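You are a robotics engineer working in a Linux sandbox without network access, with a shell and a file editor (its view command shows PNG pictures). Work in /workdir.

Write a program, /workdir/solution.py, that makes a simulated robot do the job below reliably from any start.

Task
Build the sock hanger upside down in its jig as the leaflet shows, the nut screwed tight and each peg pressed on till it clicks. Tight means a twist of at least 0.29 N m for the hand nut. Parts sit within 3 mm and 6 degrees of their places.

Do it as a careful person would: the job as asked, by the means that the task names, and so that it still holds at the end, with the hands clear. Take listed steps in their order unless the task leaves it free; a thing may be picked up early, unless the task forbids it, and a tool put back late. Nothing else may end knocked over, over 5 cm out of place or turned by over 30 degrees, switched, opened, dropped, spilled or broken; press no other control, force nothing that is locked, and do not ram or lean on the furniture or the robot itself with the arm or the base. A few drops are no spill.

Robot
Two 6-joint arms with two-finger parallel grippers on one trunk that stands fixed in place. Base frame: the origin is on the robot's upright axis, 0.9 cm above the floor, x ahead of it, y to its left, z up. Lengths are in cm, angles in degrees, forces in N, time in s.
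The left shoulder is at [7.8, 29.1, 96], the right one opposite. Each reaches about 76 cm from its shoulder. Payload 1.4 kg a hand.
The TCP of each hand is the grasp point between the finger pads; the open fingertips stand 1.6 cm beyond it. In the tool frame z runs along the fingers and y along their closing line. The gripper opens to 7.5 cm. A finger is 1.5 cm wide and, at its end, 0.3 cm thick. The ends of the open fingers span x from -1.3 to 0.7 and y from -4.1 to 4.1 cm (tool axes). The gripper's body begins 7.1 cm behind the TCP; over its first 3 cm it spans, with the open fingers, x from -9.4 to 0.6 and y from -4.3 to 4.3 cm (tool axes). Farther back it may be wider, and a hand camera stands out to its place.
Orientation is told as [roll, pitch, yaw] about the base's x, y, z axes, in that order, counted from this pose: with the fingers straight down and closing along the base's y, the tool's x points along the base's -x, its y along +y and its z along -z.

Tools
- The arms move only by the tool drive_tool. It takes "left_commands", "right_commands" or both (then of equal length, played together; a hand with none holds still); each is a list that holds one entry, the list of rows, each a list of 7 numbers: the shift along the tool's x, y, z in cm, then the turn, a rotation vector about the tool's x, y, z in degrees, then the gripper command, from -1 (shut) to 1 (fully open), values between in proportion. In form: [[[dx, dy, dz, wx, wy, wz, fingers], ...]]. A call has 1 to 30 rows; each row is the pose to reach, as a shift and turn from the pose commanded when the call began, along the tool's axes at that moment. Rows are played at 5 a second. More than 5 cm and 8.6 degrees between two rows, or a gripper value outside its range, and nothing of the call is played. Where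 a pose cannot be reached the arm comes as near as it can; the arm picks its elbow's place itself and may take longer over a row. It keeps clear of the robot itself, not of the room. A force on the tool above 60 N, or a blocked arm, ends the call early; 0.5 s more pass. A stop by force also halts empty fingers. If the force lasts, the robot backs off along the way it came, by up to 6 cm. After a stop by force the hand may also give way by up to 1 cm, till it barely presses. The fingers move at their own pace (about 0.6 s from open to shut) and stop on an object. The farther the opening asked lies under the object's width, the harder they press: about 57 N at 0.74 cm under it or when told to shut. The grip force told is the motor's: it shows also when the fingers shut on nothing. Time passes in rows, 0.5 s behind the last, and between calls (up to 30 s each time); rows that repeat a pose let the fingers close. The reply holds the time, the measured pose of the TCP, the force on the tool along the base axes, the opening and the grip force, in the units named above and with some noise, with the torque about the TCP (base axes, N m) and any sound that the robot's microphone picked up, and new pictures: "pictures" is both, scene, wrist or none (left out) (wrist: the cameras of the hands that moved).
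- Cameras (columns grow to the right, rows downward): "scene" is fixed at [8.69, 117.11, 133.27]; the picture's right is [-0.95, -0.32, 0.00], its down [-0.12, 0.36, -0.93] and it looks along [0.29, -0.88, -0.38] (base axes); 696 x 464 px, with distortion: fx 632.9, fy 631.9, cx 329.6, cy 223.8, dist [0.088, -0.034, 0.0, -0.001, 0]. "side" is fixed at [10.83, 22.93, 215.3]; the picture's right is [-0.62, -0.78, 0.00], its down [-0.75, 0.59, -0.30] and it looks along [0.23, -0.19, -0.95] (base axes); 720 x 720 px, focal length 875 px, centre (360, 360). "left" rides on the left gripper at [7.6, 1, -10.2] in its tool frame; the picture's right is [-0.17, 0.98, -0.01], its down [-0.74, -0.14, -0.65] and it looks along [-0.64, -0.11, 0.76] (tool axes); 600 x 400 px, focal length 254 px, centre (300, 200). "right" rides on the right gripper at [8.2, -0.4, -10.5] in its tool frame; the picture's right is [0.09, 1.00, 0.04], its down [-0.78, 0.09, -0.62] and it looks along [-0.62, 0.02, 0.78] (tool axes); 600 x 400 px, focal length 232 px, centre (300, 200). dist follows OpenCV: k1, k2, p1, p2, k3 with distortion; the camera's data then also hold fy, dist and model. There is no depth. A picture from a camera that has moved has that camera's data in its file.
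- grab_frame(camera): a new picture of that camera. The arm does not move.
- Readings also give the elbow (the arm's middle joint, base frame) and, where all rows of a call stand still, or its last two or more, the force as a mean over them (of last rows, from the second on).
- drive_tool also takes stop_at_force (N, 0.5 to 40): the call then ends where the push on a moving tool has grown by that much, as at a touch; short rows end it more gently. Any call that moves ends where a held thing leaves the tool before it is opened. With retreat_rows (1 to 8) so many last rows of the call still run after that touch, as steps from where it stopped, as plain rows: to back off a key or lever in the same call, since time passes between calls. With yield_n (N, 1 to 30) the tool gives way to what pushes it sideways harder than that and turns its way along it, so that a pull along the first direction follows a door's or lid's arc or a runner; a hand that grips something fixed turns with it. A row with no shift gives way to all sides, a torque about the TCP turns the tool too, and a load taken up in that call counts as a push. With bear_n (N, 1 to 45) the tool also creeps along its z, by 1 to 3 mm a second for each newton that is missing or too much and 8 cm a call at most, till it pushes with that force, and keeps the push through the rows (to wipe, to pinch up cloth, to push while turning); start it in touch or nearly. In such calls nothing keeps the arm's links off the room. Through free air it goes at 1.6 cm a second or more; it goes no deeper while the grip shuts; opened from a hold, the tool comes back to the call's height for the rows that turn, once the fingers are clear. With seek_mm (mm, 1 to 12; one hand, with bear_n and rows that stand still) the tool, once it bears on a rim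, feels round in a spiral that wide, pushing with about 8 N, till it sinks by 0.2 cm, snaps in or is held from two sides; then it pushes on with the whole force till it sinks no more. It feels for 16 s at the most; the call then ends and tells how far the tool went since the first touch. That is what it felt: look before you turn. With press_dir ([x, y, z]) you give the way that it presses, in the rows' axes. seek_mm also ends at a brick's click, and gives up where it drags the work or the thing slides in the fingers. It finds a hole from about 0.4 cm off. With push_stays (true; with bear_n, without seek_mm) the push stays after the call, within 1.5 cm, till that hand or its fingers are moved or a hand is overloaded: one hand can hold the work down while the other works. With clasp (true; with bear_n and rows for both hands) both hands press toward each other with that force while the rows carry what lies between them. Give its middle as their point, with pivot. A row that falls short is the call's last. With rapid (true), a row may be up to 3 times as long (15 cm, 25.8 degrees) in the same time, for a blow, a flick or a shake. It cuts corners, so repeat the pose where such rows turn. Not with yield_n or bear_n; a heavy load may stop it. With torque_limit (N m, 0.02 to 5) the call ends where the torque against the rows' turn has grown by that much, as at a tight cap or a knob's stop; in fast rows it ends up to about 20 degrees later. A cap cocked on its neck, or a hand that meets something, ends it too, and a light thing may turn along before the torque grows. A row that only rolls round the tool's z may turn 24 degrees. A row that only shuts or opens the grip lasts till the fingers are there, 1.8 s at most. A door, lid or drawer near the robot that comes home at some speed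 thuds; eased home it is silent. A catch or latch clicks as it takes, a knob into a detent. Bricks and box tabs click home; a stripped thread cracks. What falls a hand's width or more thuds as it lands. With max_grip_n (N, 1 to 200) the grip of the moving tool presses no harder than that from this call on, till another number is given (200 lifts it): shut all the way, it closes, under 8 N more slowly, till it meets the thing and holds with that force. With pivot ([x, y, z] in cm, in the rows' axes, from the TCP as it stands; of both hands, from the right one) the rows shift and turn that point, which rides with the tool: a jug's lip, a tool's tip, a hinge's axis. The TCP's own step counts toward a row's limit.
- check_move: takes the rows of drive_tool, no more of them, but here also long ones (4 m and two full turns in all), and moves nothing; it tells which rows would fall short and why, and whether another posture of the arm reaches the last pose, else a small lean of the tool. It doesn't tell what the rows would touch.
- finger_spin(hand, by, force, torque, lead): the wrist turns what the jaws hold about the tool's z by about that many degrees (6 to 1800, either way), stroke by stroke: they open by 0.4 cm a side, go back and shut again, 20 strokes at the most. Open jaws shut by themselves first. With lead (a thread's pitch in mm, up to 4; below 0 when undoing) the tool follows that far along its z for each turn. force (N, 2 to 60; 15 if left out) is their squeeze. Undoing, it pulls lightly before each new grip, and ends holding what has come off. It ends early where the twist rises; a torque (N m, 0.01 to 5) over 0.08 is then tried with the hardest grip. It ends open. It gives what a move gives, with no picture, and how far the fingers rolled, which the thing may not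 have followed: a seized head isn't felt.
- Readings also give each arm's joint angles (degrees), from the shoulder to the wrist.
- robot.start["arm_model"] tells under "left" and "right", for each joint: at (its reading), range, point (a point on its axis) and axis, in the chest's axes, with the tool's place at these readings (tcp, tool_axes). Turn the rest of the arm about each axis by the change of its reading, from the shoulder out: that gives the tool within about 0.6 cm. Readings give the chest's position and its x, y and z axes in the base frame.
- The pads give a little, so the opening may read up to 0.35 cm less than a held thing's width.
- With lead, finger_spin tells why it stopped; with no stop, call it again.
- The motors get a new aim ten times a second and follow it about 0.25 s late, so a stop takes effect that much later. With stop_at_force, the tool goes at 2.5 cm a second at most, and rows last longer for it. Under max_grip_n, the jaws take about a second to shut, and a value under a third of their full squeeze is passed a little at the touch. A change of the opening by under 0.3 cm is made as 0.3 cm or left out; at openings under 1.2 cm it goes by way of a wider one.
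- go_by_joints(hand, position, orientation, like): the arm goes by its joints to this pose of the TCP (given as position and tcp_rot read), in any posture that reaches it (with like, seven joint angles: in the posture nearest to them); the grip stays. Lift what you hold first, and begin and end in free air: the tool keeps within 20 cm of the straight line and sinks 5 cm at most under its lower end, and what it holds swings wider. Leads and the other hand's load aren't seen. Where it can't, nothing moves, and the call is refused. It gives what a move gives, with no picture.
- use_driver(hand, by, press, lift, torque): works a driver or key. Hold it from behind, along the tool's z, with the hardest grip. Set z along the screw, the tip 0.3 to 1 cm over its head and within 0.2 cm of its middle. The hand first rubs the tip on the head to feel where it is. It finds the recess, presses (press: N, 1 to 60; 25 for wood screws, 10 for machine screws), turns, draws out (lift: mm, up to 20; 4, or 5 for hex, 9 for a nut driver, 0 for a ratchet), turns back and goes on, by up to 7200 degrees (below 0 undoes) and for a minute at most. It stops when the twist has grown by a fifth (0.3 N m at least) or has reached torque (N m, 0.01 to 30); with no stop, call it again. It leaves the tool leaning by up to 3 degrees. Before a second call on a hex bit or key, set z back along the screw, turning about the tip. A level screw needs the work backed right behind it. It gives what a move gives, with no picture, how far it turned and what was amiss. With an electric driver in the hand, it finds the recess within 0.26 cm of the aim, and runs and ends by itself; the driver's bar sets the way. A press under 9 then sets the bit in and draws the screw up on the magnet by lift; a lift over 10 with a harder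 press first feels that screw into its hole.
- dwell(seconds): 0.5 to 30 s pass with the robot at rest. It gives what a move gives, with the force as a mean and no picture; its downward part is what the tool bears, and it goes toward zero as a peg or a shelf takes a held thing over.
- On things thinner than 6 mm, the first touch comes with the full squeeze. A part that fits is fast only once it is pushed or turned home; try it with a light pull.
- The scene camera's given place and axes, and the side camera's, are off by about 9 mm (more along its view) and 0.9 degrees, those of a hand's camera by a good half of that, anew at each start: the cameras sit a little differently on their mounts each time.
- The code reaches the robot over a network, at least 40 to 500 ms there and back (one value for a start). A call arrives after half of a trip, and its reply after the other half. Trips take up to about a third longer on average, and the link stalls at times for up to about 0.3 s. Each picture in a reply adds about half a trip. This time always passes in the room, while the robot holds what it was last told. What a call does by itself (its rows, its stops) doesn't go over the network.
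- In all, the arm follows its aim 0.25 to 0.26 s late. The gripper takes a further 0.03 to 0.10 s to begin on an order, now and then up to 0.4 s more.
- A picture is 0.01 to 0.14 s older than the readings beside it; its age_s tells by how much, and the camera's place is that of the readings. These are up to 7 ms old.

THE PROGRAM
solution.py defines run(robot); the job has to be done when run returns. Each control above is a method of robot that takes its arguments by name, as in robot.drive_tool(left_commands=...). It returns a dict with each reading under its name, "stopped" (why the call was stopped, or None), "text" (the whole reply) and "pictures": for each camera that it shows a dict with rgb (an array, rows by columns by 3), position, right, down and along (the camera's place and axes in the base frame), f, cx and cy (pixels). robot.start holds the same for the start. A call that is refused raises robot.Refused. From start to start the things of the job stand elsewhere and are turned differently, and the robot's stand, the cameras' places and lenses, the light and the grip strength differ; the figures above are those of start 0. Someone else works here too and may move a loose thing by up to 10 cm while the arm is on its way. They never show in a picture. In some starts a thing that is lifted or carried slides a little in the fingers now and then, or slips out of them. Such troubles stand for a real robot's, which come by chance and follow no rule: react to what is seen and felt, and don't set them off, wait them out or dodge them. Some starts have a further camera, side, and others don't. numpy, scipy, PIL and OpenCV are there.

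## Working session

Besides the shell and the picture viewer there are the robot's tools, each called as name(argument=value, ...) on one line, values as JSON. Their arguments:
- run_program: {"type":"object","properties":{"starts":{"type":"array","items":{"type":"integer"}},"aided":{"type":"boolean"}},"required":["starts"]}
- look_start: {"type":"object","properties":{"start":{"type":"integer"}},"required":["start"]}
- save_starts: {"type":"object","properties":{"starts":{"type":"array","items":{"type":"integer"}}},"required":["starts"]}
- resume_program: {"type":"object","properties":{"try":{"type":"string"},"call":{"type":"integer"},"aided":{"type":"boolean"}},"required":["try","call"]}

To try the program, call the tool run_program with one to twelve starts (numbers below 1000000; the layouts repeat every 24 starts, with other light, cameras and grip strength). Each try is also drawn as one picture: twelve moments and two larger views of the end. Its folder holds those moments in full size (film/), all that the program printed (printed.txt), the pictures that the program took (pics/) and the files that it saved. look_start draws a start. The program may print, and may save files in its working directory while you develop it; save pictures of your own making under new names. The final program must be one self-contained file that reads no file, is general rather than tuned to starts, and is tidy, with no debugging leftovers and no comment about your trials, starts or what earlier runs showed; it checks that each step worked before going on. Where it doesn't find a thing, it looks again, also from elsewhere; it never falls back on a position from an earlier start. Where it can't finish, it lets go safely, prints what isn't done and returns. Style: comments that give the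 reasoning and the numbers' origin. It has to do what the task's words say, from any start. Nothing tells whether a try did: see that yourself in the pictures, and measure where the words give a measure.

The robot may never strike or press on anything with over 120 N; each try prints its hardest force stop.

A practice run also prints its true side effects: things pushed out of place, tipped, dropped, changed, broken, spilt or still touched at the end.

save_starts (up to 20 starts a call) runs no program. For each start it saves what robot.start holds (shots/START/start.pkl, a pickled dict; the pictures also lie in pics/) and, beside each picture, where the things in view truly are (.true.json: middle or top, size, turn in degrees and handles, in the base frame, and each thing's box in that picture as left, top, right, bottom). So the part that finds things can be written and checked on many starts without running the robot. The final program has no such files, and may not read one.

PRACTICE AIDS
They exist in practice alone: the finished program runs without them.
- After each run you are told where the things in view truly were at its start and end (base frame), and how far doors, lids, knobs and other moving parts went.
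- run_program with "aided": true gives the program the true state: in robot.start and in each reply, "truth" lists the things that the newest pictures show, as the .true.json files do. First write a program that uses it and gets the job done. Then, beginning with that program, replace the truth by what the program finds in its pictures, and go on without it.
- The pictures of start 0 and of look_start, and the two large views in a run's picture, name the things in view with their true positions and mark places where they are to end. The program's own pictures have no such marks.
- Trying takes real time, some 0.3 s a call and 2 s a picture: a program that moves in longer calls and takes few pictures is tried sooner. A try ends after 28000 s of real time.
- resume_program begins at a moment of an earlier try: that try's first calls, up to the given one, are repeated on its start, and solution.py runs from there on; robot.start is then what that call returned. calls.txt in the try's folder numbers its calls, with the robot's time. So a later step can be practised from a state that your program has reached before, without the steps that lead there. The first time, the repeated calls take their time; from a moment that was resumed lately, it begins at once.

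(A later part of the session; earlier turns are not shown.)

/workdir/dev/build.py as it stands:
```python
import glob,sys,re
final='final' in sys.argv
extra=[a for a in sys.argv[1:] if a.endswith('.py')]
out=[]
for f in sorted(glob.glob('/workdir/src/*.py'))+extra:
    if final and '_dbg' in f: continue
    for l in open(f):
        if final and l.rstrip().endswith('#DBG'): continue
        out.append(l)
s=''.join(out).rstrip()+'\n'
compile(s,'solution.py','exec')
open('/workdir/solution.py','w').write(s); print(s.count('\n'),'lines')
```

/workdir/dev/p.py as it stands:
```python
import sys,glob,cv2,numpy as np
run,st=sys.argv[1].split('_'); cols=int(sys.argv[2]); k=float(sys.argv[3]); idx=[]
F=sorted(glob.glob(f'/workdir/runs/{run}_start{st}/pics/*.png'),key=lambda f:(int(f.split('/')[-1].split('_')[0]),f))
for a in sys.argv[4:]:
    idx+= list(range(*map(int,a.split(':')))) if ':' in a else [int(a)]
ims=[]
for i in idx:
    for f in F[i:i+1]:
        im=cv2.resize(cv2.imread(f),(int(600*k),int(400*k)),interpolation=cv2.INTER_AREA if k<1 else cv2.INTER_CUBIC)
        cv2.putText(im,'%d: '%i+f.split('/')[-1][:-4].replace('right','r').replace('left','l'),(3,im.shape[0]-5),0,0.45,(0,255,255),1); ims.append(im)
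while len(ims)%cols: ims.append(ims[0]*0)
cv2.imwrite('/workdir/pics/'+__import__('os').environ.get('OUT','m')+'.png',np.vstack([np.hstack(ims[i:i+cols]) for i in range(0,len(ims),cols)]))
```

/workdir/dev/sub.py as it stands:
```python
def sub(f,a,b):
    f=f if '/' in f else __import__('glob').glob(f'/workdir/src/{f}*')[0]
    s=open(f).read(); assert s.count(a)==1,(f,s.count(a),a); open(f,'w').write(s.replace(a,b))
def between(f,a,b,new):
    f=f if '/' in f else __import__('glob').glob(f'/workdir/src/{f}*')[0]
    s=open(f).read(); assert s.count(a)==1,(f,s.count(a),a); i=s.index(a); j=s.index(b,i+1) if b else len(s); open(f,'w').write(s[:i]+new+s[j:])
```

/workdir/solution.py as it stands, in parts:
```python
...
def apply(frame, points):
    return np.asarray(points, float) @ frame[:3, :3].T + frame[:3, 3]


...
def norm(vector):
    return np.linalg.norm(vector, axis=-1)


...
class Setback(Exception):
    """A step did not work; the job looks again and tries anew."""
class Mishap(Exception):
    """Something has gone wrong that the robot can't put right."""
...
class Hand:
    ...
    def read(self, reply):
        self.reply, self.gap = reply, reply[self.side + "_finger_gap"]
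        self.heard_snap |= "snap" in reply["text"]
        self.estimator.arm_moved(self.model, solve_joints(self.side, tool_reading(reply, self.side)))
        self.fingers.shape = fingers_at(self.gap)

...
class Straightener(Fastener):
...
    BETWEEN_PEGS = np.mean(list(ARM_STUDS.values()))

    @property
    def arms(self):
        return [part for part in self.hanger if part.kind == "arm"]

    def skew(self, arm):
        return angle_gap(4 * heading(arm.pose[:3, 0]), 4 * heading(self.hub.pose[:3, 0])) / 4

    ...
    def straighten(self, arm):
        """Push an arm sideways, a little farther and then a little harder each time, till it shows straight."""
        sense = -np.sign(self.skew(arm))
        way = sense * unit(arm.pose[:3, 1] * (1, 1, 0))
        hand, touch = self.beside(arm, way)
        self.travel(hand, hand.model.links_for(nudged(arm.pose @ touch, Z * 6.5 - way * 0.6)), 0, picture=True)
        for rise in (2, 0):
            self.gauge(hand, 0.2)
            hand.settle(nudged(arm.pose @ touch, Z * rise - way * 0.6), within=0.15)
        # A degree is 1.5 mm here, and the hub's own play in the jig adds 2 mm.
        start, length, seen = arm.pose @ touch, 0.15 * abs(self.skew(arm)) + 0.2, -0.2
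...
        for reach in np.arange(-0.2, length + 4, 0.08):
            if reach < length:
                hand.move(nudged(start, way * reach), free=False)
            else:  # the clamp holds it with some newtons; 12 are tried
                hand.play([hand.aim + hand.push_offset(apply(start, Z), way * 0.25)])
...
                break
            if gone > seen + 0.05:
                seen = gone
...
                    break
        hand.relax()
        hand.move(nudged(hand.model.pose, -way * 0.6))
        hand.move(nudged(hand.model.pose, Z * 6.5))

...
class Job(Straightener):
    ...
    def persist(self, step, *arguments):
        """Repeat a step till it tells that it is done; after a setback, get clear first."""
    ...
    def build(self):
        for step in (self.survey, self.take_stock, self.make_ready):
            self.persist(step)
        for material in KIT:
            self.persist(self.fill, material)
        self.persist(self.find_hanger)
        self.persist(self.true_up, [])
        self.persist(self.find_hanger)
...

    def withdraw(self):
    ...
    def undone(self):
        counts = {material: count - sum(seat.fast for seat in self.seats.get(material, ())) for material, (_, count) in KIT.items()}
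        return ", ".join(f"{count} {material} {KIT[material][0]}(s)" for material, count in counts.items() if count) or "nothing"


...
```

```bash
cd /workdir; python - <<'E'
exec(open('/workdir/dev/sub.py').read())
sub('69','''        for reach in np.arange(-0.2, length + 4, 0.08):
''','''        if norm((hand.model.pose - start)[:3, 3] + way * 0.6) > 0.55:
            raise Setback("the fingers do not get beside the arm")
        for reach in np.arange(-0.2, length + 4, 0.08):
''')
sub('69','''            gone = (apply(hand.model.pose, Z) - apply(start, Z)) @ way
''','''            gone, risen = np.array([way, Z]) @ (apply(hand.model.pose, Z) - apply(start, Z))
''')
sub('69','''            if gone > seen + 0.05:
''','''            if gone > length + 0.6 or risen > 0.55:  # the fingers are about to slip over it
                break
            if gone > seen + 0.05:
''')
sub('69',''' > -0.3 or gone > length + 0.6:''',''' > -0.3:''')
sub('69','''    STRAIGHT = 0.9  # degrees: 2 mm at the outer peg
''','''    STRAIGHT, ALLOWED = 0.9, 2.9  # degrees: 2 mm at the outer peg, and the task's 3 mm at the arm's middle
''')
sub('70','''        self.persist(self.true_up, [])
''','''        self.persist(self.true_up, [])
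        self.persist(self.find_hanger)
        if any(abs(self.skew(arm)) > self.ALLOWED for arm in self.arms):
            raise Mishap("an arm stays crooked")
''')
sub('70','''for material, count in counts.items() if count)''','''for material, count in counts.items() if count) or "nothing"''')
E
python dev/build.py final; python dev/unused.py; grep -nE "dbg|truth|DBG|open\(|pickle" solution.py; grep -n "self\.arms\b" solution.py | head -20; sed -n '/def straighten/,/return not crooked/p' solution.py; cp -r src /tmp/src_077; cp solution.py /tmp/final_077.py; echo; echo "nut/disc yaw before truing:"; grep -n "BASE" runs/052_start81/dbg.txt | tail -2 | cut -c1-260; grep -E "TRUE-est.*foot \[82\.[6-9], 85" runs/052_start81/dbg.txt | tail -2 | cut -c1-220
```

```text
2945 lines
once: ['run']
shows_pins {'found'}
attrs never read set()
undefined set()
longest [135, 135, 135, 135, 136, 136, 138, 138, 142, 143, 144, 149] 25
679:        self.arms, self.things, self.spare_slots = [], [], []
689:        self.arms.append(ArmModel(side, camera_on_tool, self.grow(ArmModel.DEVIATIONS)))
690:        return self.arms[-1]
775:        for model in self.arms:
2639:        for arm in self.arms:
2707:        crooked = [arm for arm in self.arms if abs(self.skew(arm)) > self.STRAIGHT and pushed.count(arm) < 2]
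2919:        if any(abs(self.skew(arm)) > self.ALLOWED for arm in self.arms):
    def straighten(self, arm):
        """Push an arm sideways, a little farther and then a little harder each time, till it shows straight."""
        sense = -np.sign(self.skew(arm))
        way = sense * unit(arm.pose[:3, 1] * (1, 1, 0))
        hand, touch = self.beside(arm, way)
        self.travel(hand, hand.model.links_for(nudged(arm.pose @ touch, Z * 6.5 - way * 0.6)), 0, picture=True)
        for rise in (2, 0):
            self.gauge(hand, 0.2)
            hand.settle(nudged(arm.pose @ touch, Z * rise - way * 0.6), within=0.15)
        # A degree is 1.5 mm here, and the hub's own play in the jig adds 2 mm.
        start, length, seen = arm.pose @ touch, 0.15 * abs(self.skew(arm)) + 0.2, -0.2
        if norm((hand.model.pose - start)[:3, 3] + way * 0.6) > 0.55:
            raise Setback("the fingers do not get beside the arm")
        for reach in np.arange(-0.2, length + 4, 0.08):
            if reach < length:
                hand.move(nudged(start, way * reach), free=False)
            else:  # the clamp holds it with some newtons; 12 are tried
                hand.play([hand.aim + hand.push_offset(apply(start, Z), way * 0.25)])
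            gone, risen = np.array([way, Z]) @ (apply(hand.model.pose, Z) - apply(start, Z))
            if gone > length + 0.6 or risen > 0.55:  # the fingers are about to slip over it
                break
            if gone > seen + 0.05:
                seen = gone
                if arm not in self.gauge(hand, 0.4) or sense * self.skew(arm) > -0.3:
                    break
        hand.relax()
        hand.move(nudged(hand.model.pose, -way * 0.6))
        hand.move(nudged(hand.model.pose, Z * 6.5))

    def true_up(self, pushed):
        """Straighten the most crooked arm, each twice at the most; tells whether none was left."""
        for _ in range(2):
            self.gauge(self.inspect(self.hub.position + Z * 2)[0], 0.8)
        crooked = [arm for arm in self.arms if abs(self.skew(arm)) > self.STRAIGHT and pushed.count(arm) < 2]
        if crooked:
            pushed.append(max(crooked, key=lambda arm: abs(self.skew(arm))))
            self.straighten(pushed[-1])
        return not crooked

nut/disc yaw before truing:
2743:  aside [ 0.02 -0.02  0.  ] TRUE-est [ 0.14 -0.61  0.12] tilt 1/1 yaw 27.0/29 foot [82.5, 87.7] BASE TRUE-est [ 0.13 -0.61  0.08] tilt 0/1 yaw -32.0/-32 foot [80.9, 82.9]
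3232:  aside [-0.01 -0.    0.  ] TRUE-est [ 0.13 -0.46  0.14] tilt 0/0 yaw -167.0/15 foot [84.9, 90.1] BASE TRUE-est [ 0.13 -0.45  0.13] tilt 0/0 yaw 37.0/-63 foot [82.8, 85.3]
  TIGHT [-0.02 -0.01  0.16] TRUE-est [ 0.08 -0.38 -0.  ] tilt 0/0 yaw 35.0/-64 foot [82.8, 85.3] [42. 50. 70.]
  aside [-0.01 -0.    0.  ] TRUE-est [ 0.13 -0.46  0.14] tilt 0/0 yaw -167.0/15 foot [84.9, 90.1] BASE TRUE-est [ 0.13 -0.45  0.13] tilt 0/0 yaw 37.0/-63 foot [82.8, 85.3]
```

save_starts(starts=[81])

```text
shots/81: start.pkl, pics/000_scene.true.json, pics/000_right.true.json, pics/000_left.true.json, pics/000_side.true.json
```

run_program(starts=[111,112,113,114,115,120,121,122,123,125])

```text
start 111: the program ran to its end; ended at 1111 s after 468 calls; force stops 0; side effects: none; picture: runs/078_start111/film.png
truly, at the start (base frame, cm): hanger arm middle [54.1, -7.7, 75.2], turned -135.0 degrees; hanger arm middle [53.9, -16.8, 75.2], turned 54.0 degrees; hanger arm middle [63.8, -22.5, 75.2], turned 89.0 degrees; hanger arm middle [71.2, -3.8, 75.2], turned 132.0 degrees; clamp disc middle [62.3, -44.7, 74.6], turned 83.0 degrees; swivel peg middle [32.2, -46.5, 74.9], turned -96.0 degrees; swivel peg middle [57.6, -50.6, 74.9], turned 110.0 degrees; swivel peg middle [40.8, -53.2, 74.9], turned 58.0 degrees; swivel peg middle [10.8, -55.3, 74.9], turned -140.0 degrees; swivel peg middle [29.9, -41.1, 75.4], turned -133.0 degrees; swivel peg middle [40.5, -60.8, 74.9], turned -78.0 degrees; swivel peg middle [26.1, -33.6, 74.9], turned 106.0 degrees; swivel peg middle [39.9, -21.9, 75.4], turned -165.0 degrees; hand nut middle [9.7, -62.5, 75.4], turned 135.0 degrees; swivel peg middle [9.4, -50.4, 74.9], turned 60.0 degrees; pin board middle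 [22.4, -55.3, 74.9], turned -114.0 degrees
truly, at the end (base frame, cm): hanger arm middle [45.9, -45.0, 82.6], turned -89.0 degrees; hanger arm middle [54.3, -36.1, 82.6], turned 1.0 degrees; hanger arm middle [45.3, -27.8, 82.6], turned 91.0 degrees; hanger arm middle [37.0, -36.7, 82.6], turned -179.0 degrees; clamp disc middle [45.6, -36.4, 83.1], turned 75.0 degrees; swivel peg middle [32.2, -46.5, 74.9], turned -96.0 degrees; swivel peg middle [57.6, -50.6, 74.9], turned 110.0 degrees; swivel peg middle [40.8, -53.2, 74.9], turned 58.0 degrees; swivel peg middle [10.8, -55.3, 74.9], turned -140.0 degrees; swivel peg middle [29.9, -41.1, 75.4], turned -133.0 degrees; swivel peg middle [40.5, -60.8, 74.9], turned -78.0 degrees; swivel peg middle [26.1, -33.6, 74.9], turned 106.0 degrees; swivel peg middle [39.9, -21.9, 75.4], turned -165.0 degrees; hand nut middle [45.3, -35.2, 85.3], turned 165.0 degrees; swivel peg middle [9.4, -50.4, 74.9], turned 60.0 degrees; pin board middle [22.4, -55.3, 74.9], turned -114.0 degrees
Stopped (no dark nut is in sight and in reach). Not fixed in place: 1 dark nut(s), 4 yellow peg(s), 4 blue peg(s), 1 red peg(s).

start 112: the program ran to its end; ended at 1484 s after 944 calls; force stops 0; side effects: none; picture: runs/078_start112/film.png
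truly, at the start (base frame, cm): hanger arm middle [29.4, 11.1, 74.1], turned -90.0 degrees; hanger arm middle [50.5, 1.8, 74.1], turned 62.0 degrees; hanger arm middle [38.8, 4.8, 74.1], turned 81.0 degrees; hanger arm middle [53.9, 16.3, 74.1], turned 151.0 degrees; clamp disc middle [26.7, -5.9, 73.5], turned 65.0 degrees; swivel peg middle [25.4, -21.6, 73.8], turned 69.0 degrees; swivel peg middle [30.5, -26.8, 74.7], turned 42.0 degrees; swivel peg middle [22.4, -51.4, 73.8], turned 140.0 degrees; swivel peg middle [27.7, -31.7, 73.8], turned -116.0 degrees; swivel peg middle [54.5, -43.1, 73.8], turned 141.0 degrees; swivel peg middle [54.4, -37.1, 73.8], turned -7.0 degrees; swivel peg middle [45.9, -30.0, 74.8], turned -75.0 degrees; swivel peg middle [25.0, -39.1, 73.8], turned -128.0 degrees; hand nut middle [63.5, -47.0, 74.4], turned -146.0 degrees; swivel peg middle [65.8, -20.0, 73.8], turned -62.0 degrees; hanger hub middle [44.2, -18.3, 79.0], turned -97.0 degrees
truly, at the end (base frame, cm): hanger arm middle [37.0, -23.8, 81.8], turned -143.0 degrees; hanger arm middle [51.2, -12.8, 81.8], turned 38.0 degrees; hanger arm middle [49.6, -25.4, 81.8], turned -53.0 degrees; hanger arm middle [38.9, -11.2, 81.8], turned 127.0 degrees; clamp disc middle [44.2, -18.2, 82.3], turned 19.0 degrees; swivel peg middle [37.6, -23.3, 84.6], turned -127.0 degrees; swivel peg middle [55.9, -9.2, 84.6], turned 112.0 degrees; swivel peg middle [39.3, -11.8, 84.6], turned 126.0 degrees; swivel peg middle [53.2, -30.1, 84.6], turned -158.0 degrees; swivel peg middle [50.6, -13.3, 84.6], turned 125.0 degrees; swivel peg middle [35.3, -6.4, 84.6], turned 96.0 degrees; swivel peg middle [49.1, -24.8, 84.6], turned -142.0 degrees; swivel peg middle [32.3, -27.4, 84.6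], turned -83.0 degrees; hand nut middle [44.2, -18.3, 84.1], turned -124.0 degrees; swivel peg middle [44.2, -18.3, 87.1], turned -99.0 degrees; pin board middle [39.4, -43.5, 73.9], turned -144.0 degrees
The sock hanger is built: the nut is tight and every peg is home.

start 113: the program ran to its end; ended at 1651 s after 1097 calls; force stops 0; side effects: none; picture: runs/078_start113/film.png
truly, at the start (base frame, cm): hanger arm middle [29.6, 26.5, 74.2], turned -96.0 degrees; hanger arm middle [32.1, 14.1, 74.2], turned 168.0 degrees; hanger arm middle [40.0, 34.4, 74.2], turned -99.0 degrees; hanger arm middle [51.9, 32.8, 74.2], turned -19.0 degrees; clamp disc middle [45.4, 19.3, 73.6], turned -41.0 degrees; swivel peg middle [61.3, -23.0, 73.9], turned -131.0 degrees; swivel peg middle [29.7, -23.0, 74.4], turned -76.0 degrees; swivel peg middle [36.7, -40.5, 73.9], turned -40.0 degrees; swivel peg middle [53.6, -22.9, 73.9], turned -2.0 degrees; swivel peg middle [31.2, -8.6, 74.9], turned -113.0 degrees; swivel peg middle [28.0, -31.8, 73.9], turned -116.0 degrees; swivel peg middle [47.0, -33.4, 74.8], turned 78.0 degrees; swivel peg middle [60.3, 1.7, 73.9], turned 66.0 degrees; hand nut middle [61.1, -11.5, 74.4], turned 37.0 degrees; swivel peg middle [42.3, -21.9, 74.8], turned 117.0 degrees; hanger hub middle [43.1, -3.1, 79.2], turned -90.0 degrees
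truly, at the end (base frame, cm): hanger arm middle [49.7, 3.3, 82.1], turned 45.0 degrees; hanger arm middle [36.6, -9.6, 82.1], turned -135.0 degrees; hanger arm middle [36.6, 3.4, 82.1], turned 135.0 degrees; hanger arm middle [49.6, -9.6, 82.1], turned -45.0 degrees; clamp disc middle [43.1, -3.0, 82.6], turned 7.0 degrees; swivel peg middle [49.1, 2.8, 84.9], turned 152.0 degrees; swivel peg middle [32.3, 7.8, 85.0], turned 124.0 degrees; swivel peg middle [49.0, -9.0, 84.9], turned -131.0 degrees; swivel peg middle [32.3, -13.9, 84.9], turned 145.0 degrees; swivel peg middle [37.2, -9.0, 84.9], turned 179.0 degrees; swivel peg middle [53.9, -13.9, 85.0], turned -45.0 degrees; swivel peg middle [37.2, 2.9, 84.9], turned -160.0 degrees; swivel peg middle [54.0, 7.6, 85.0], turned -175.0 degrees; hand nut middle [43.1, -3.1, 84.3], turned -125.0 degrees; swivel peg middle [43.1, -3.1, 87.5], turned -90.0 degrees; pin board middle [39.3, -27.8, 74.0], turned -89.0 degrees
The sock hanger is built: the nut is tight and every peg is home.

start 114: the program ran to its end; ended at 1755 s after 983 calls; force stops 0; side effects: none; picture: runs/078_start114/film.png
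truly, at the start (base frame, cm): hanger arm middle [37.2, 28.9, 74.3], turned -153.0 degrees; hanger arm middle [40.4, 8.8, 74.3], turned 177.0 degrees; hanger arm middle [68.7, 6.5, 74.3], turned 63.0 degrees; hanger arm middle [43.2, 24.4, 74.3], turned 12.0 degrees; clamp disc middle [64.2, 28.6, 73.7], turned -133.0 degrees; swivel peg middle [48.7, -15.5, 74.9], turned 65.0 degrees; swivel peg middle [30.6, 4.7, 74.0], turned 95.0 degrees; swivel peg middle [65.8, -21.4, 74.0], turned 145.0 degrees; swivel peg middle [42.5, -3.2, 74.9], turned -106.0 degrees; swivel peg middle [35.8, -16.5, 74.0], turned 36.0 degrees; swivel peg middle [54.1, -50.9, 74.0], turned -164.0 degrees; swivel peg middle [55.5, -18.1, 74.5], turned -81.0 degrees; swivel peg middle [36.7, -6.9, 74.0], turned 113.0 degrees; hand nut middle [59.8, -2.3, 75.4], turned -33.0 degrees; swivel peg middle [69.7, -35.3, 74.0], turned 16.0 degrees; hanger hub middle [52.0, -4.8, 79.0], turned -80.0 degrees
truly, at the end (base frame, cm): hanger arm middle [47.0, -11.9, 81.7], turned -125.0 degrees; hanger arm middle [57.0, 2.2, 81.7], turned 54.0 degrees; hanger arm middle [45.0, 0.3, 81.7], turned 144.0 degrees; hanger arm middle [59.0, -9.9, 81.7], turned -36.0 degrees; clamp disc middle [52.0, -4.9, 82.2], turned 179.0 degrees; swivel peg middle [58.4, -9.5, 84.4], turned 128.0 degrees; swivel peg middle [63.6, -13.2, 84.4], turned -156.0 degrees; swivel peg middle [45.6, -0.2, 84.4], turned 145.0 degrees; swivel peg middle [60.4, 6.8, 84.4], turned 130.0 degrees; swivel peg middle [56.6, 1.6, 84.4], turned -157.0 degrees; swivel peg middle [43.7, -16.5, 84.5], turned -81.0 degrees; swivel peg middle [47.4, -11.3, 84.4], turned -82.0 degrees; swivel peg middle [40.4, 3.7, 84.4], turned -20.0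 degrees; hand nut middle [52.0, -4.8, 83.8], turned -95.0 degrees; swivel peg middle [52.0, -4.8, 86.7], turned 116.0 degrees
The sock hanger is built: the nut is tight and every peg is home.

start 115: the program ran to its end; ended at 1872 s after 1046 calls; force stops 0; side effects: none; picture: runs/078_start115/film.png
truly, at the start (base frame, cm): hanger arm middle [32.6, 22.7, 75.4], turned 95.0 degrees; hanger arm middle [46.2, 28.3, 75.4], turned -88.0 degrees; hanger arm middle [61.1, 14.6, 75.4], turned -87.0 degrees; hanger arm middle [54.6, 18.1, 75.4], turned -114.0 degrees; clamp disc middle [67.7, -2.1, 74.7], turned -115.0 degrees; swivel peg middle [33.1, -19.0, 75.0], turned 132.0 degrees; swivel peg middle [30.0, 1.6, 75.0], turned 168.0 degrees; swivel peg middle [52.9, -45.1, 75.0], turned -108.0 degrees; swivel peg middle [40.5, -8.8, 76.0], turned 49.0 degrees; swivel peg middle [59.8, -27.3, 75.0], turned -159.0 degrees; swivel peg middle [61.0, -20.9, 75.0], turned -135.0 degrees; swivel peg middle [40.7, -31.7, 75.9], turned 165.0 degrees; swivel peg middle [50.8, 3.4, 76.0], turned 27.0 degrees; hand nut middle [66.9, -9.6, 75.6], turned -96.0 degrees; swivel peg middle [59.7, -32.7, 75.0], turned 24.0 degrees; pin board middle [43.4, -35.6, 75.1], turned -77.0 degrees
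truly, at the end (base frame, cm): hanger arm middle [54.9, -11.7, 83.0], turned -47.0 degrees; hanger arm middle [55.1, 1.0, 83.0], turned 44.0 degrees; hanger arm middle [42.5, 1.2, 83.0], turned 134.0 degrees; hanger arm middle [42.3, -11.4, 83.0], turned -136.0 degrees; clamp disc middle [48.7, -5.2, 83.5], turned -162.0 degrees; swivel peg middle [54.4, -11.1, 85.8], turned -135.0 degrees; swivel peg middle [59.4, 5.1, 85.8], turned 164.0 degrees; swivel peg middle [43.1, 0.7, 85.8], turned 60.0 degrees; swivel peg middle [59.0, -16.0, 85.8], turned -92.0 degrees; swivel peg middle [42.8, -10.8, 85.8], turned 133.0 degrees; swivel peg middle [38.4, 5.5, 85.8], turned 166.0 degrees; swivel peg middle [54.6, 0.5, 85.8], turned 151.0 degrees; swivel peg middle [38.0, -15.5, 85.9], turned -166.0 degrees; hand nut middle [48.7, -5.2, 85.3], turned -129.0 degrees; swivel peg middle [48.8, -5.2, 88.3], turned -180.0 degrees; pin board middle [43.4, -35.6, 75.1], turned -77.0 degrees
The sock hanger is built: the nut is tight and every peg is home.

start 120: the program ran to its end; ended at 2155 s after 1117 calls; force stops 0; side effects: none; picture: runs/078_start120/film.png
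truly, at the start (base frame, cm): hanger arm middle [39.3, 27.4, 74.2], turned -47.0 degrees; hanger arm middle [51.4, 42.1, 74.2], turned -179.0 degrees; hanger arm middle [33.2, 12.1, 74.2], turned -73.0 degrees; hanger arm middle [55.2, 35.7, 74.2], turned 12.0 degrees; clamp disc middle [51.4, 25.2, 73.5], turned 0.0 degrees; swivel peg middle [40.7, -18.9, 73.9], turned 146.0 degrees; swivel peg middle [57.8, -9.8, 73.9], turned -135.0 degrees; swivel peg middle [40.0, -7.2, 74.7], turned -171.0 degrees; swivel peg middle [60.0, 6.3, 74.8], turned 89.0 degrees; swivel peg middle [59.2, 12.0, 74.8], turned -152.0 degrees; swivel peg middle [48.1, -3.0, 74.8], turned 61.0 degrees; swivel peg middle [49.8, -38.1, 73.9], turned -145.0 degrees; swivel peg middle [65.8, -28.2, 73.9], turned -114.0 degrees; hand nut middle [36.3, -21.0, 74.4], turned -131.0 degrees; swivel peg middle [39.2, -11.9, 73.9], turned -96.0 degrees; hanger hub middle [51.3, 6.6, 79.1], turned -82.0 degrees
truly, at the end (base frame, cm): hanger arm middle [46.2, -0.6, 81.9], turned -126.0 degrees; hanger arm middle [44.1, 11.8, 81.9], turned 144.0 degrees; hanger arm middle [56.5, 13.9, 81.9], turned 55.0 degrees; hanger arm middle [58.5, 1.4, 81.9], turned -36.0 degrees; clamp disc middle [51.4, 6.6, 82.4], turned -165.0 degrees; swivel peg middle [57.9, 1.9, 84.7], turned -143.0 degrees; swivel peg middle [42.7, -5.5, 84.7], turned -65.0 degrees; swivel peg middle [44.7, 11.4, 84.7], turned 129.0 degrees; swivel peg middle [59.9, 18.7, 84.7], turned 26.0 degrees; swivel peg middle [56.0, 13.3, 84.7], turned 103.0 degrees; swivel peg middle [63.3, -2.1, 84.7], turned -156.0 degrees; swivel peg middle [46.6, 0.0, 84.7], turned -80.0 degrees; swivel peg middle [39.3, 15.3, 84.7], turned 174.0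 degrees; hand nut middle [51.3, 6.6, 84.1], turned -132.0 degrees; swivel peg middle [51.3, 6.6, 87.1], turned -169.0 degrees
The sock hanger is built: the nut is tight and every peg is home.

start 121: the program ran to its end; ended at 1874 s after 1127 calls; force stops 0; side effects: none; picture: runs/078_start121/film.png
truly, at the start (base frame, cm): hanger arm middle [47.1, 7.4, 75.4], turned -170.0 degrees; hanger arm middle [66.1, 11.6, 75.4], turned 134.0 degrees; hanger arm middle [38.2, 17.1, 75.4], turned -74.0 degrees; hanger arm middle [64.8, 21.1, 75.4], turned 15.0 degrees; clamp disc middle [46.2, 17.2, 74.8], turned 146.0 degrees; swivel peg middle [52.9, -38.6, 76.0], turned -130.0 degrees; swivel peg middle [34.7, -40.1, 75.1], turned 57.0 degrees; swivel peg middle [63.3, -39.2, 75.1], turned 106.0 degrees; swivel peg middle [50.9, -54.5, 75.1], turned 52.0 degrees; swivel peg middle [52.5, -18.6, 76.1], turned -133.0 degrees; swivel peg middle [43.6, -49.8, 75.1], turned 167.0 degrees; swivel peg middle [42.4, -32.3, 76.0], turned 163.0 degrees; swivel peg middle [34.4, -51.6, 75.1], turned 88.0 degrees; hand nut middle [34.2, -25.4, 75.7], turned -96.0 degrees; swivel peg middle [60.1, -29.6, 75.1], turned -86.0 degrees; hanger hub middle [50.2, -9.3, 80.6], turned -88.0 degrees
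truly, at the end (base frame, cm): hanger arm middle [56.5, -2.2, 83.6], turned 49.0 degrees; hanger arm middle [44.0, -16.4, 83.6], turned -132.0 degrees; hanger arm middle [57.3, -15.6, 83.6], turned -42.0 degrees; hanger arm middle [43.1, -3.1, 83.6], turned 139.0 degrees; clamp disc middle [50.3, -9.3, 84.1], turned -160.0 degrees; swivel peg middle [43.7, -3.6, 86.5], turned -172.0 degrees; swivel peg middle [61.9, -19.8, 86.5], turned -161.0 degrees; swivel peg middle [44.6, -15.8, 86.5], turned -72.0 degrees; swivel peg middle [38.4, 1.0, 86.5], turned -158.0 degrees; swivel peg middle [55.9, -2.8, 86.5], turned -158.0 degrees; swivel peg middle [39.9, -21.1, 86.5], turned -86.0 degrees; swivel peg middle [56.7, -15.1, 86.5], turned -102.0 degrees; swivel peg middle [60.6, 2.5, 86.5], turned 168.0 degrees; hand nut middle [50.2, -9.3, 85.9], turned 50.0 degrees; swivel peg middle [50.2, -9.3, 89.1], turned -174.0 degrees; pin board middle [47.8, -35.7, 75.2], turned -85.0 degrees
The sock hanger is built: the nut is tight and every peg is home.

start 122: the program ran to its end; ended at 1957 s after 1273 calls; force stops 2, the hardest at 60 N; side effects: none; picture: runs/078_start122/film.png
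truly, at the start (base frame, cm): hanger arm middle [56.2, 8.6, 75.4], turned -97.0 degrees; hanger arm middle [23.4, 19.0, 75.4], turned -70.0 degrees; hanger arm middle [42.6, 24.7, 75.4], turned -167.0 degrees; hanger arm middle [36.9, 19.2, 75.4], turned -163.0 degrees; clamp disc middle [30.3, 26.6, 74.8], turned -9.0 degrees; swivel peg middle [39.8, -6.6, 76.1], turned -179.0 degrees; swivel peg middle [41.3, 13.0, 76.1], turned 177.0 degrees; swivel peg middle [29.1, -1.5, 76.1], turned -69.0 degrees; swivel peg middle [54.7, -25.4, 75.1], turned -11.0 degrees; swivel peg middle [38.5, -38.8, 75.1], turned 133.0 degrees; swivel peg middle [57.8, -33.9, 75.1], turned 7.0 degrees; swivel peg middle [46.4, -6.8, 76.1], turned -40.0 degrees; swivel peg middle [55.8, -11.5, 75.1], turned 15.0 degrees; hand nut middle [57.0, -2.4, 75.7], turned -128.0 degrees; swivel peg middle [23.6, 4.9, 75.1], turned -114.0 degrees; hanger hub middle [40.7, 3.3, 80.2], turned -85.0 degrees
truly, at the end (base frame, cm): hanger arm middle [34.2, 8.9, 82.8], turned 139.0 degrees; hanger arm middle [47.2, -2.3, 82.9], turned -40.0 degrees; hanger arm middle [35.0, -3.2, 82.8], turned -131.0 degrees; hanger arm middle [46.3, 9.7, 82.8], turned 49.0 degrees; clamp disc middle [40.7, 3.2, 83.3], turned 66.0 degrees; swivel peg middle [35.5, -2.6, 85.5], turned -52.0 degrees; swivel peg middle [51.6, -5.9, 85.6], turned -161.0 degrees; swivel peg middle [45.8, 9.1, 85.5], turned 131.0 degrees; swivel peg middle [31.3, -7.5, 85.6], turned -57.0 degrees; swivel peg middle [34.8, 8.4, 85.5], turned 171.0 degrees; swivel peg middle [50.0, 14.0, 85.5], turned 143.0 degrees; swivel peg middle [46.6, -1.8, 85.5], turned -119.0 degrees; swivel peg middle [29.9, 12.6, 85.5], turned -103.0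 degrees; hand nut middle [40.7, 3.2, 85.0], turned 149.0 degrees; swivel peg middle [40.7, 3.3, 87.9], turned 107.0 degrees; pin board middle [39.2, -24.0, 75.2], turned -85.0 degrees
The sock hanger is built: the nut is tight and every peg is home.

start 123: the program ran to its end; ended at 1632 s after 865 calls; force stops 0; side effects: none; picture: runs/078_start123/film.png
truly, at the start (base frame, cm): hanger arm middle [31.9, 18.2, 75.6], turned -89.0 degrees; hanger arm middle [41.1, 18.1, 75.6], turned 93.0 degrees; hanger arm middle [27.2, 2.9, 75.6], turned -84.0 degrees; hanger arm middle [38.6, 3.4, 75.6], turned 167.0 degrees; clamp disc middle [61.9, 6.8, 75.0], turned 38.0 degrees; swivel peg middle [38.9, -26.1, 75.8], turned -81.0 degrees; swivel peg middle [58.4, -43.1, 75.3], turned 177.0 degrees; swivel peg middle [51.2, -35.8, 75.6], turned 58.0 degrees; swivel peg middle [64.5, -17.0, 75.3], turned 169.0 degrees; swivel peg middle [63.8, -12.8, 75.3], turned 7.0 degrees; swivel peg middle [52.8, -52.2, 75.3], turned -111.0 degrees; swivel peg middle [29.8, -27.2, 75.3], turned 75.0 degrees; swivel peg middle [36.1, -32.9, 76.2], turned -38.0 degrees; hand nut middle [66.4, -32.4, 75.9], turned 64.0 degrees; swivel peg middle [32.6, -37.6, 75.3], turned 174.0 degrees; hanger hub middle [45.4, -12.1, 80.4], turned -87.0 degrees
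truly, at the end (base frame, cm): hanger arm middle [39.0, -6.3, 83.1], turned 138.0 degrees; hanger arm middle [51.9, -17.9, 83.1], turned -41.0 degrees; hanger arm middle [39.6, -18.5, 83.1], turned -132.0 degrees; hanger arm middle [51.2, -5.7, 83.1], turned 48.0 degrees; clamp disc middle [45.5, -12.1, 83.5], turned -10.0 degrees; swivel peg middle [51.3, -17.4, 85.8], turned -125.0 degrees; swivel peg middle [35.8, -22.8, 85.8], turned -87.0 degrees; swivel peg middle [39.6, -6.8, 85.8], turned 156.0 degrees; swivel peg middle [34.8, -2.5, 85.8], turned 151.0 degrees; swivel peg middle [50.7, -6.2, 85.8], turned 109.0 degrees; swivel peg middle [55.1, -1.4, 85.8], turned 168.0 degrees; swivel peg middle [40.1, -17.9, 85.8], turned 169.0 degrees; swivel peg middle [56.2, -21.7, 85.8], turned -146.0 degrees; hand nut middle [45.4, -12.1, 85.2], turned 12.0 degrees; swivel peg middle [45.5, -12.1, 88.2], turned -176.0 degrees; pin board middle [41.6, -40.6, 75.4], turned -96.0 degrees
The sock hanger is built: the nut is tight and every peg is home.

start 125: the program ran to its end; ended at 1370 s after 826 calls; force stops 1, the hardest at 60 N; side effects: none; picture: runs/078_start125/film.png
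truly, at the start (base frame, cm): hanger arm middle [21.6, 17.2, 74.8], turned -89.0 degrees; hanger arm middle [32.6, 8.6, 74.8], turned 7.0 degrees; hanger arm middle [39.1, 17.3, 74.8], turned -62.0 degrees; hanger arm middle [32.3, 27.8, 74.8], turned -90.0 degrees; clamp disc middle [55.8, -14.6, 74.1], turned -15.0 degrees; swivel peg middle [27.6, -40.8, 74.9], turned 177.0 degrees; swivel peg middle [56.8, -20.9, 74.5], turned 29.0 degrees; swivel peg middle [42.1, -36.6, 75.4], turned -56.0 degrees; swivel peg middle [53.4, -33.6, 74.5], turned -70.0 degrees; swivel peg middle [25.9, -14.6, 75.4], turned 179.0 degrees; swivel peg middle [26.5, -8.9, 75.5], turned -97.0 degrees; swivel peg middle [31.7, -50.6, 74.5], turned -101.0 degrees; swivel peg middle [47.2, -33.6, 74.9], turned 11.0 degrees; hand nut middle [26.3, -0.3, 76.0], turned 60.0 degrees; swivel peg middle [42.8, -40.8, 75.4], turned -24.0 degrees; hanger hub middle [38.9, -7.7, 79.9], turned -91.0 degrees
truly, at the end (base frame, cm): hanger arm middle [32.1, -13.9, 82.8], turned -137.0 degrees; hanger arm middle [45.8, -1.4, 82.8], turned 43.0 degrees; hanger arm middle [32.7, -0.8, 82.8], turned 132.0 degrees; hanger arm middle [45.2, -14.5, 82.8], turned -47.0 degrees; clamp disc middle [39.0, -7.6, 83.3], turned 27.0 degrees; swivel peg middle [33.2, -1.4, 85.7], turned -147.0 degrees; swivel peg middle [28.5, 3.8, 85.8], turned -106.0 degrees; swivel peg middle [32.7, -13.4, 85.8], turned -78.0 degrees; swivel peg middle [50.4, 2.8, 85.8], turned 179.0 degrees; swivel peg middle [45.2, -1.9, 85.7], turned 117.0 degrees; swivel peg middle [49.4, -19.0, 85.8], turned -94.0 degrees; swivel peg middle [44.5, -13.8, 85.8], turned -139.0 degrees; swivel peg middle [27.6, -18.2, 85.8], turned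 103.0 degrees; hand nut middle [38.9, -7.6, 85.1], turned 112.0 degrees; swivel peg middle [38.9, -7.6, 88.3], turned 178.0 degrees; pin board middle [37.8, -36.4, 74.5], turned -93.0 degrees
The sock hanger is built: the nut is tight and every peg is home.
```

```bash
cd /workdir; cmp solution.py runs/078_start111/solution.py && echo same; python - <<'E'
import numpy as np,cv2,glob
# start: hub yaw at start, centre, arms, outer pegs
D={112:(-97,(44.2,-18.27),[(37.0,-23.8),(51.2,-12.8),(49.6,-25.4),(38.9,-11.2)],[(55.9,-9.2),(53.2,-30.1),(35.3,-6.4),(32.3,-27.4)]),
113:(-90,(43.1,-3.07),[(49.7,3.3),(36.6,-9.6),(36.6,3.4),(49.6,-9.6)],[(32.3,7.8),(32.3,-13.9),(53.9,-13.9),(54.0,7.6)]),
114:(-80,(52.0,-4.83),[(47.0,-11.9),(57.0,2.2),(45.0,0.3),(59.0,-9.9)],[(63.6,-13.2),(60.4,6.8),(43.7,-16.5),(40.4,3.7)]),
115:(None,(48.73,-5.2),[(54.9,-11.7),(55.1,1.0),(42.5,1.2),(42.3,-11.4)],[(59.4,5.1),(59.0,-16.0),(38.4,5.5),(38.0,-15.5)]),
120:(-82,(51.33,6.6),[(46.2,-0.6),(44.1,11.8),(56.5,13.9),(58.5,1.4)],[(42.7,-5.5),(59.9,18.7),(63.3,-2.1),(39.3,15.3)]),
121:(-88,(50.23,-9.3),[(56.5,-2.2),(44.0,-16.4),(57.3,-15.6),(43.1,-3.1)],[(61.9,-19.8),(38.4,1.0),(39.9,-21.1),(60.6,2.5)]),
122:(-85,(40.7,3.23),[(34.2,8.9),(47.2,-2.3),(35.0,-3.2),(46.3,9.7)],[(51.6,-5.9),(31.3,-7.5),(50.0,14.0),(29.9,12.6)]),
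123:(-87,(45.47,-12.1),[(39.0,-6.3),(51.9,-17.9),(39.6,-18.5),(51.2,-5.7)],[(35.8,-22.8),(34.8,-2.5),(55.1,-1.4),(56.2,-21.7)]),
125:(-91,(38.93,-7.6),[(32.1,-13.9),(45.8,-1.4),(32.7,-0.8),(45.2,-14.5)],[(28.5,3.8),(50.4,2.8),(49.4,-19.0),(27.6,-18.2)])}
w=lambda a:(a+45)%90-45
for s,(h,c,A,B) in D.items():
    def off(P,y):
        r=np.array(P)-c; return np.round(np.radians(w(np.degrees(np.arctan2(r[:,1],r[:,0]))-y))*np.hypot(*r.T)*10,1)
    r=np.array(B)-c; a=np.degrees(np.arctan2(r[:,1],r[:,0])); own=a[0]+w(a-a[0]).mean()
    print(s,'vs own cross: arms',off(A,own),'pegs',off(B,own), '' if h is None else f'| vs hub at start: arms {off(A,h+45)} pegs {off(B,h+45)}')
ims=[]
for s in D:
    F=sorted(glob.glob(f'runs/078_start{s}/pics/*.png'),key=lambda f:int(f.split('/')[-1].split('_')[0]))
    im=cv2.resize(cv2.imread(F[-1]),(480,320)); cv2.putText(im,f'{s} {F[-1].split("/")[-1]}',(3,315),0,0.5,(0,255,255),1); ims.append(im)
cv2.imwrite('pics/ends.png',np.vstack([np.hstack(ims[i:i+3]) for i in (0,3,6)]))
F=sorted(glob.glob('runs/078_start111/pics/*.png'),key=lambda f:int(f.split('/')[-1].split('_')[0])); print(len(F),F[-1])
E
tail -3 runs/078_start111/calls.txt; ls runs/078_start111/film
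```

```text
same
112 vs own cross: arms [ 0.3  1.  -0.3 -0.8] pegs [ 1.1 -0.2 -1.3  0.4] | vs hub at start: arms [-0.8  0.  -1.3 -1.8] pegs [-0.6 -1.9 -2.9 -1.3]
113 vs own cross: arms [-1.3  0.5  0.5  0.1] pegs [ 0.   0.7  0.3 -1.1] | vs hub at start: arms [-1.6  0.2  0.2 -0.2] pegs [-0.5  0.2 -0.2 -1.6]
114 vs own cross: arms [ 0.9  0.6 -0.6 -0.1] pegs [ 0.1  0.   1.1 -1.2] | vs hub at start: arms [-0.4 -0.6 -1.9 -1.4] pegs [-2.  -2.1 -1.1 -3.3]
115 vs own cross: arms [-0.5  0.6  0.6  0.2] pegs [ 0.4 -0.7  0.4 -0. ] 
120 vs own cross: arms [ 0.3 -0.1  0.6 -0.4] pegs [ 0.5  0.9 -0.9 -0.5] | vs hub at start: arms [2.4 2.  2.6 1.6] pegs [3.9 4.4 2.6 2.9]
121 vs own cross: arms [-0.1  0.2 -0.5  0.6] pegs [-1.6  0.9  0.5  0.2] | vs hub at start: arms [2.6 2.9 2.1 3.3] pegs [2.8 5.4 4.9 4.6]
122 vs own cross: arms [-0.6  0.5 -1.2 -0.2] pegs [ 1.9 -1.2 -0.2 -0.5] | vs hub at start: arms [-1.7 -0.6 -2.3 -1.3] pegs [ 0.1 -3.  -2.  -2.4]
123 vs own cross: arms [ 0.1 -0.1 -0.8  0.2] pegs [-0.3 -0.  -0.   0.4] | vs hub at start: arms [ 0.2 -0.1 -0.8  0.2] pegs [-0.3  0.1  0.   0.5]
125 vs own cross: arms [ 0.2 -0.8 -0.1 -0.5] pegs [-0.3 -1.  -0.   1.4] | vs hub at start: arms [-2.1 -3.1 -2.4 -2.8] pegs [-4.2 -4.9 -3.9 -2.5]
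203 runs/078_start111/pics/410_right.png
466 1106.1 s drive_tool
467 1107.2 s drive_tool
468 1110.6 s drive_tool
00_0s.png
01_46s.png
02_76s.png
03_125s.png
04_195s.png
05_277s.png
06_351s.png
07_480s.png
08_664s.png
09_865s.png
10_959s.png
11_1111s.png
```

View /workdir/pics/ends.png

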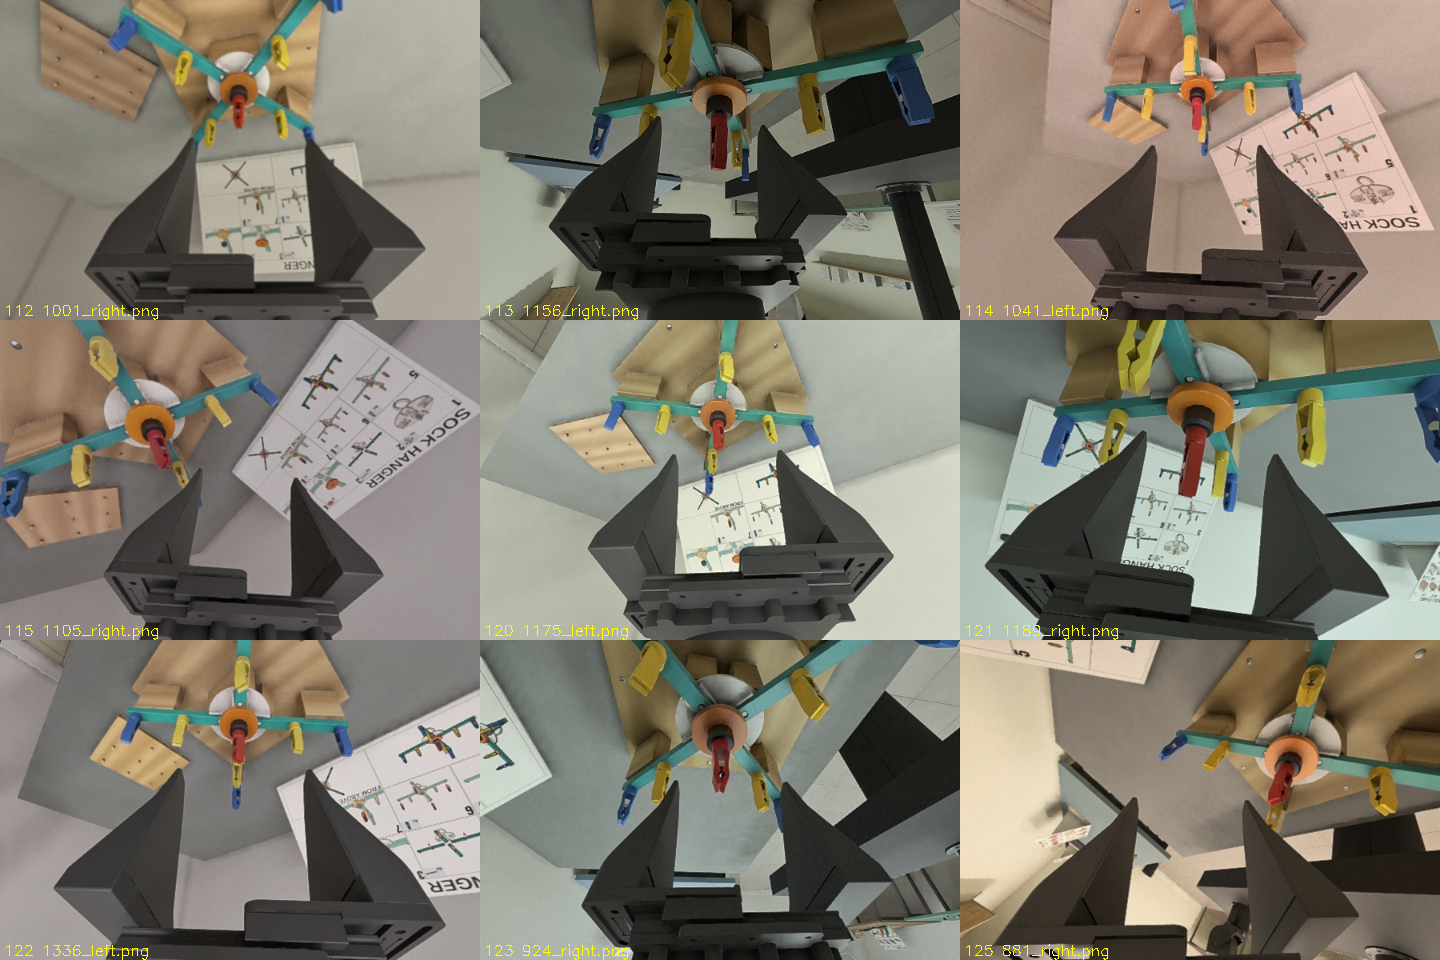

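View /workdir/runs/078_start111/film.png

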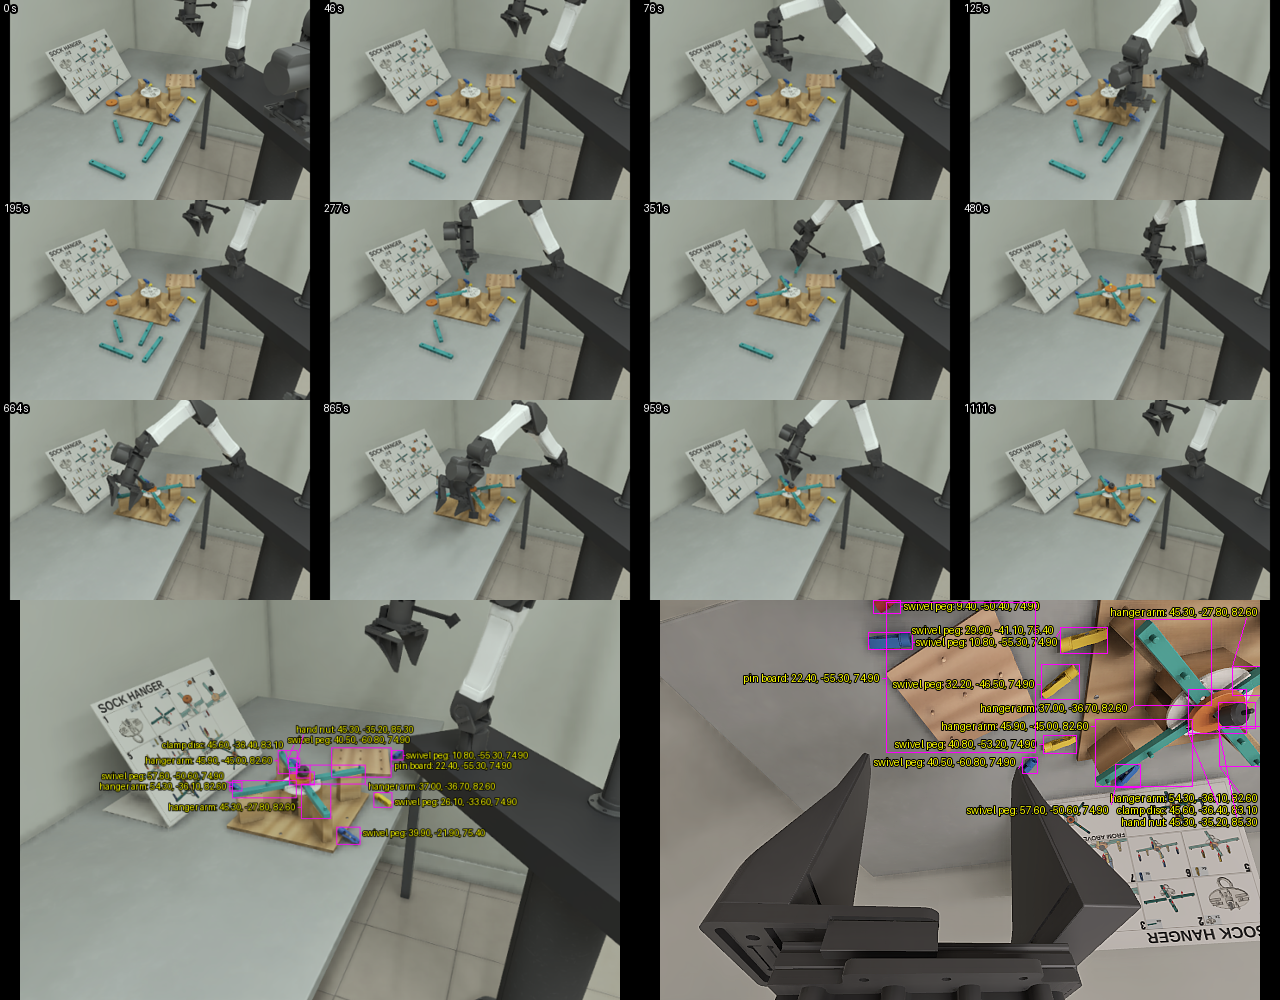

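```bash
cd /workdir; cmp solution.py runs/078_start111/solution.py && echo "solution.py is the tested file"; python - <<'E'
import glob
F=sorted(glob.glob('runs/078_start111/pics/*.png'),key=lambda f:int(f.split('/')[-1].split('_')[0]))
print(len(F))
E
python dev/p.py 078_111 6 0.42 140:170
```

```text
solution.py is the tested file
203
```

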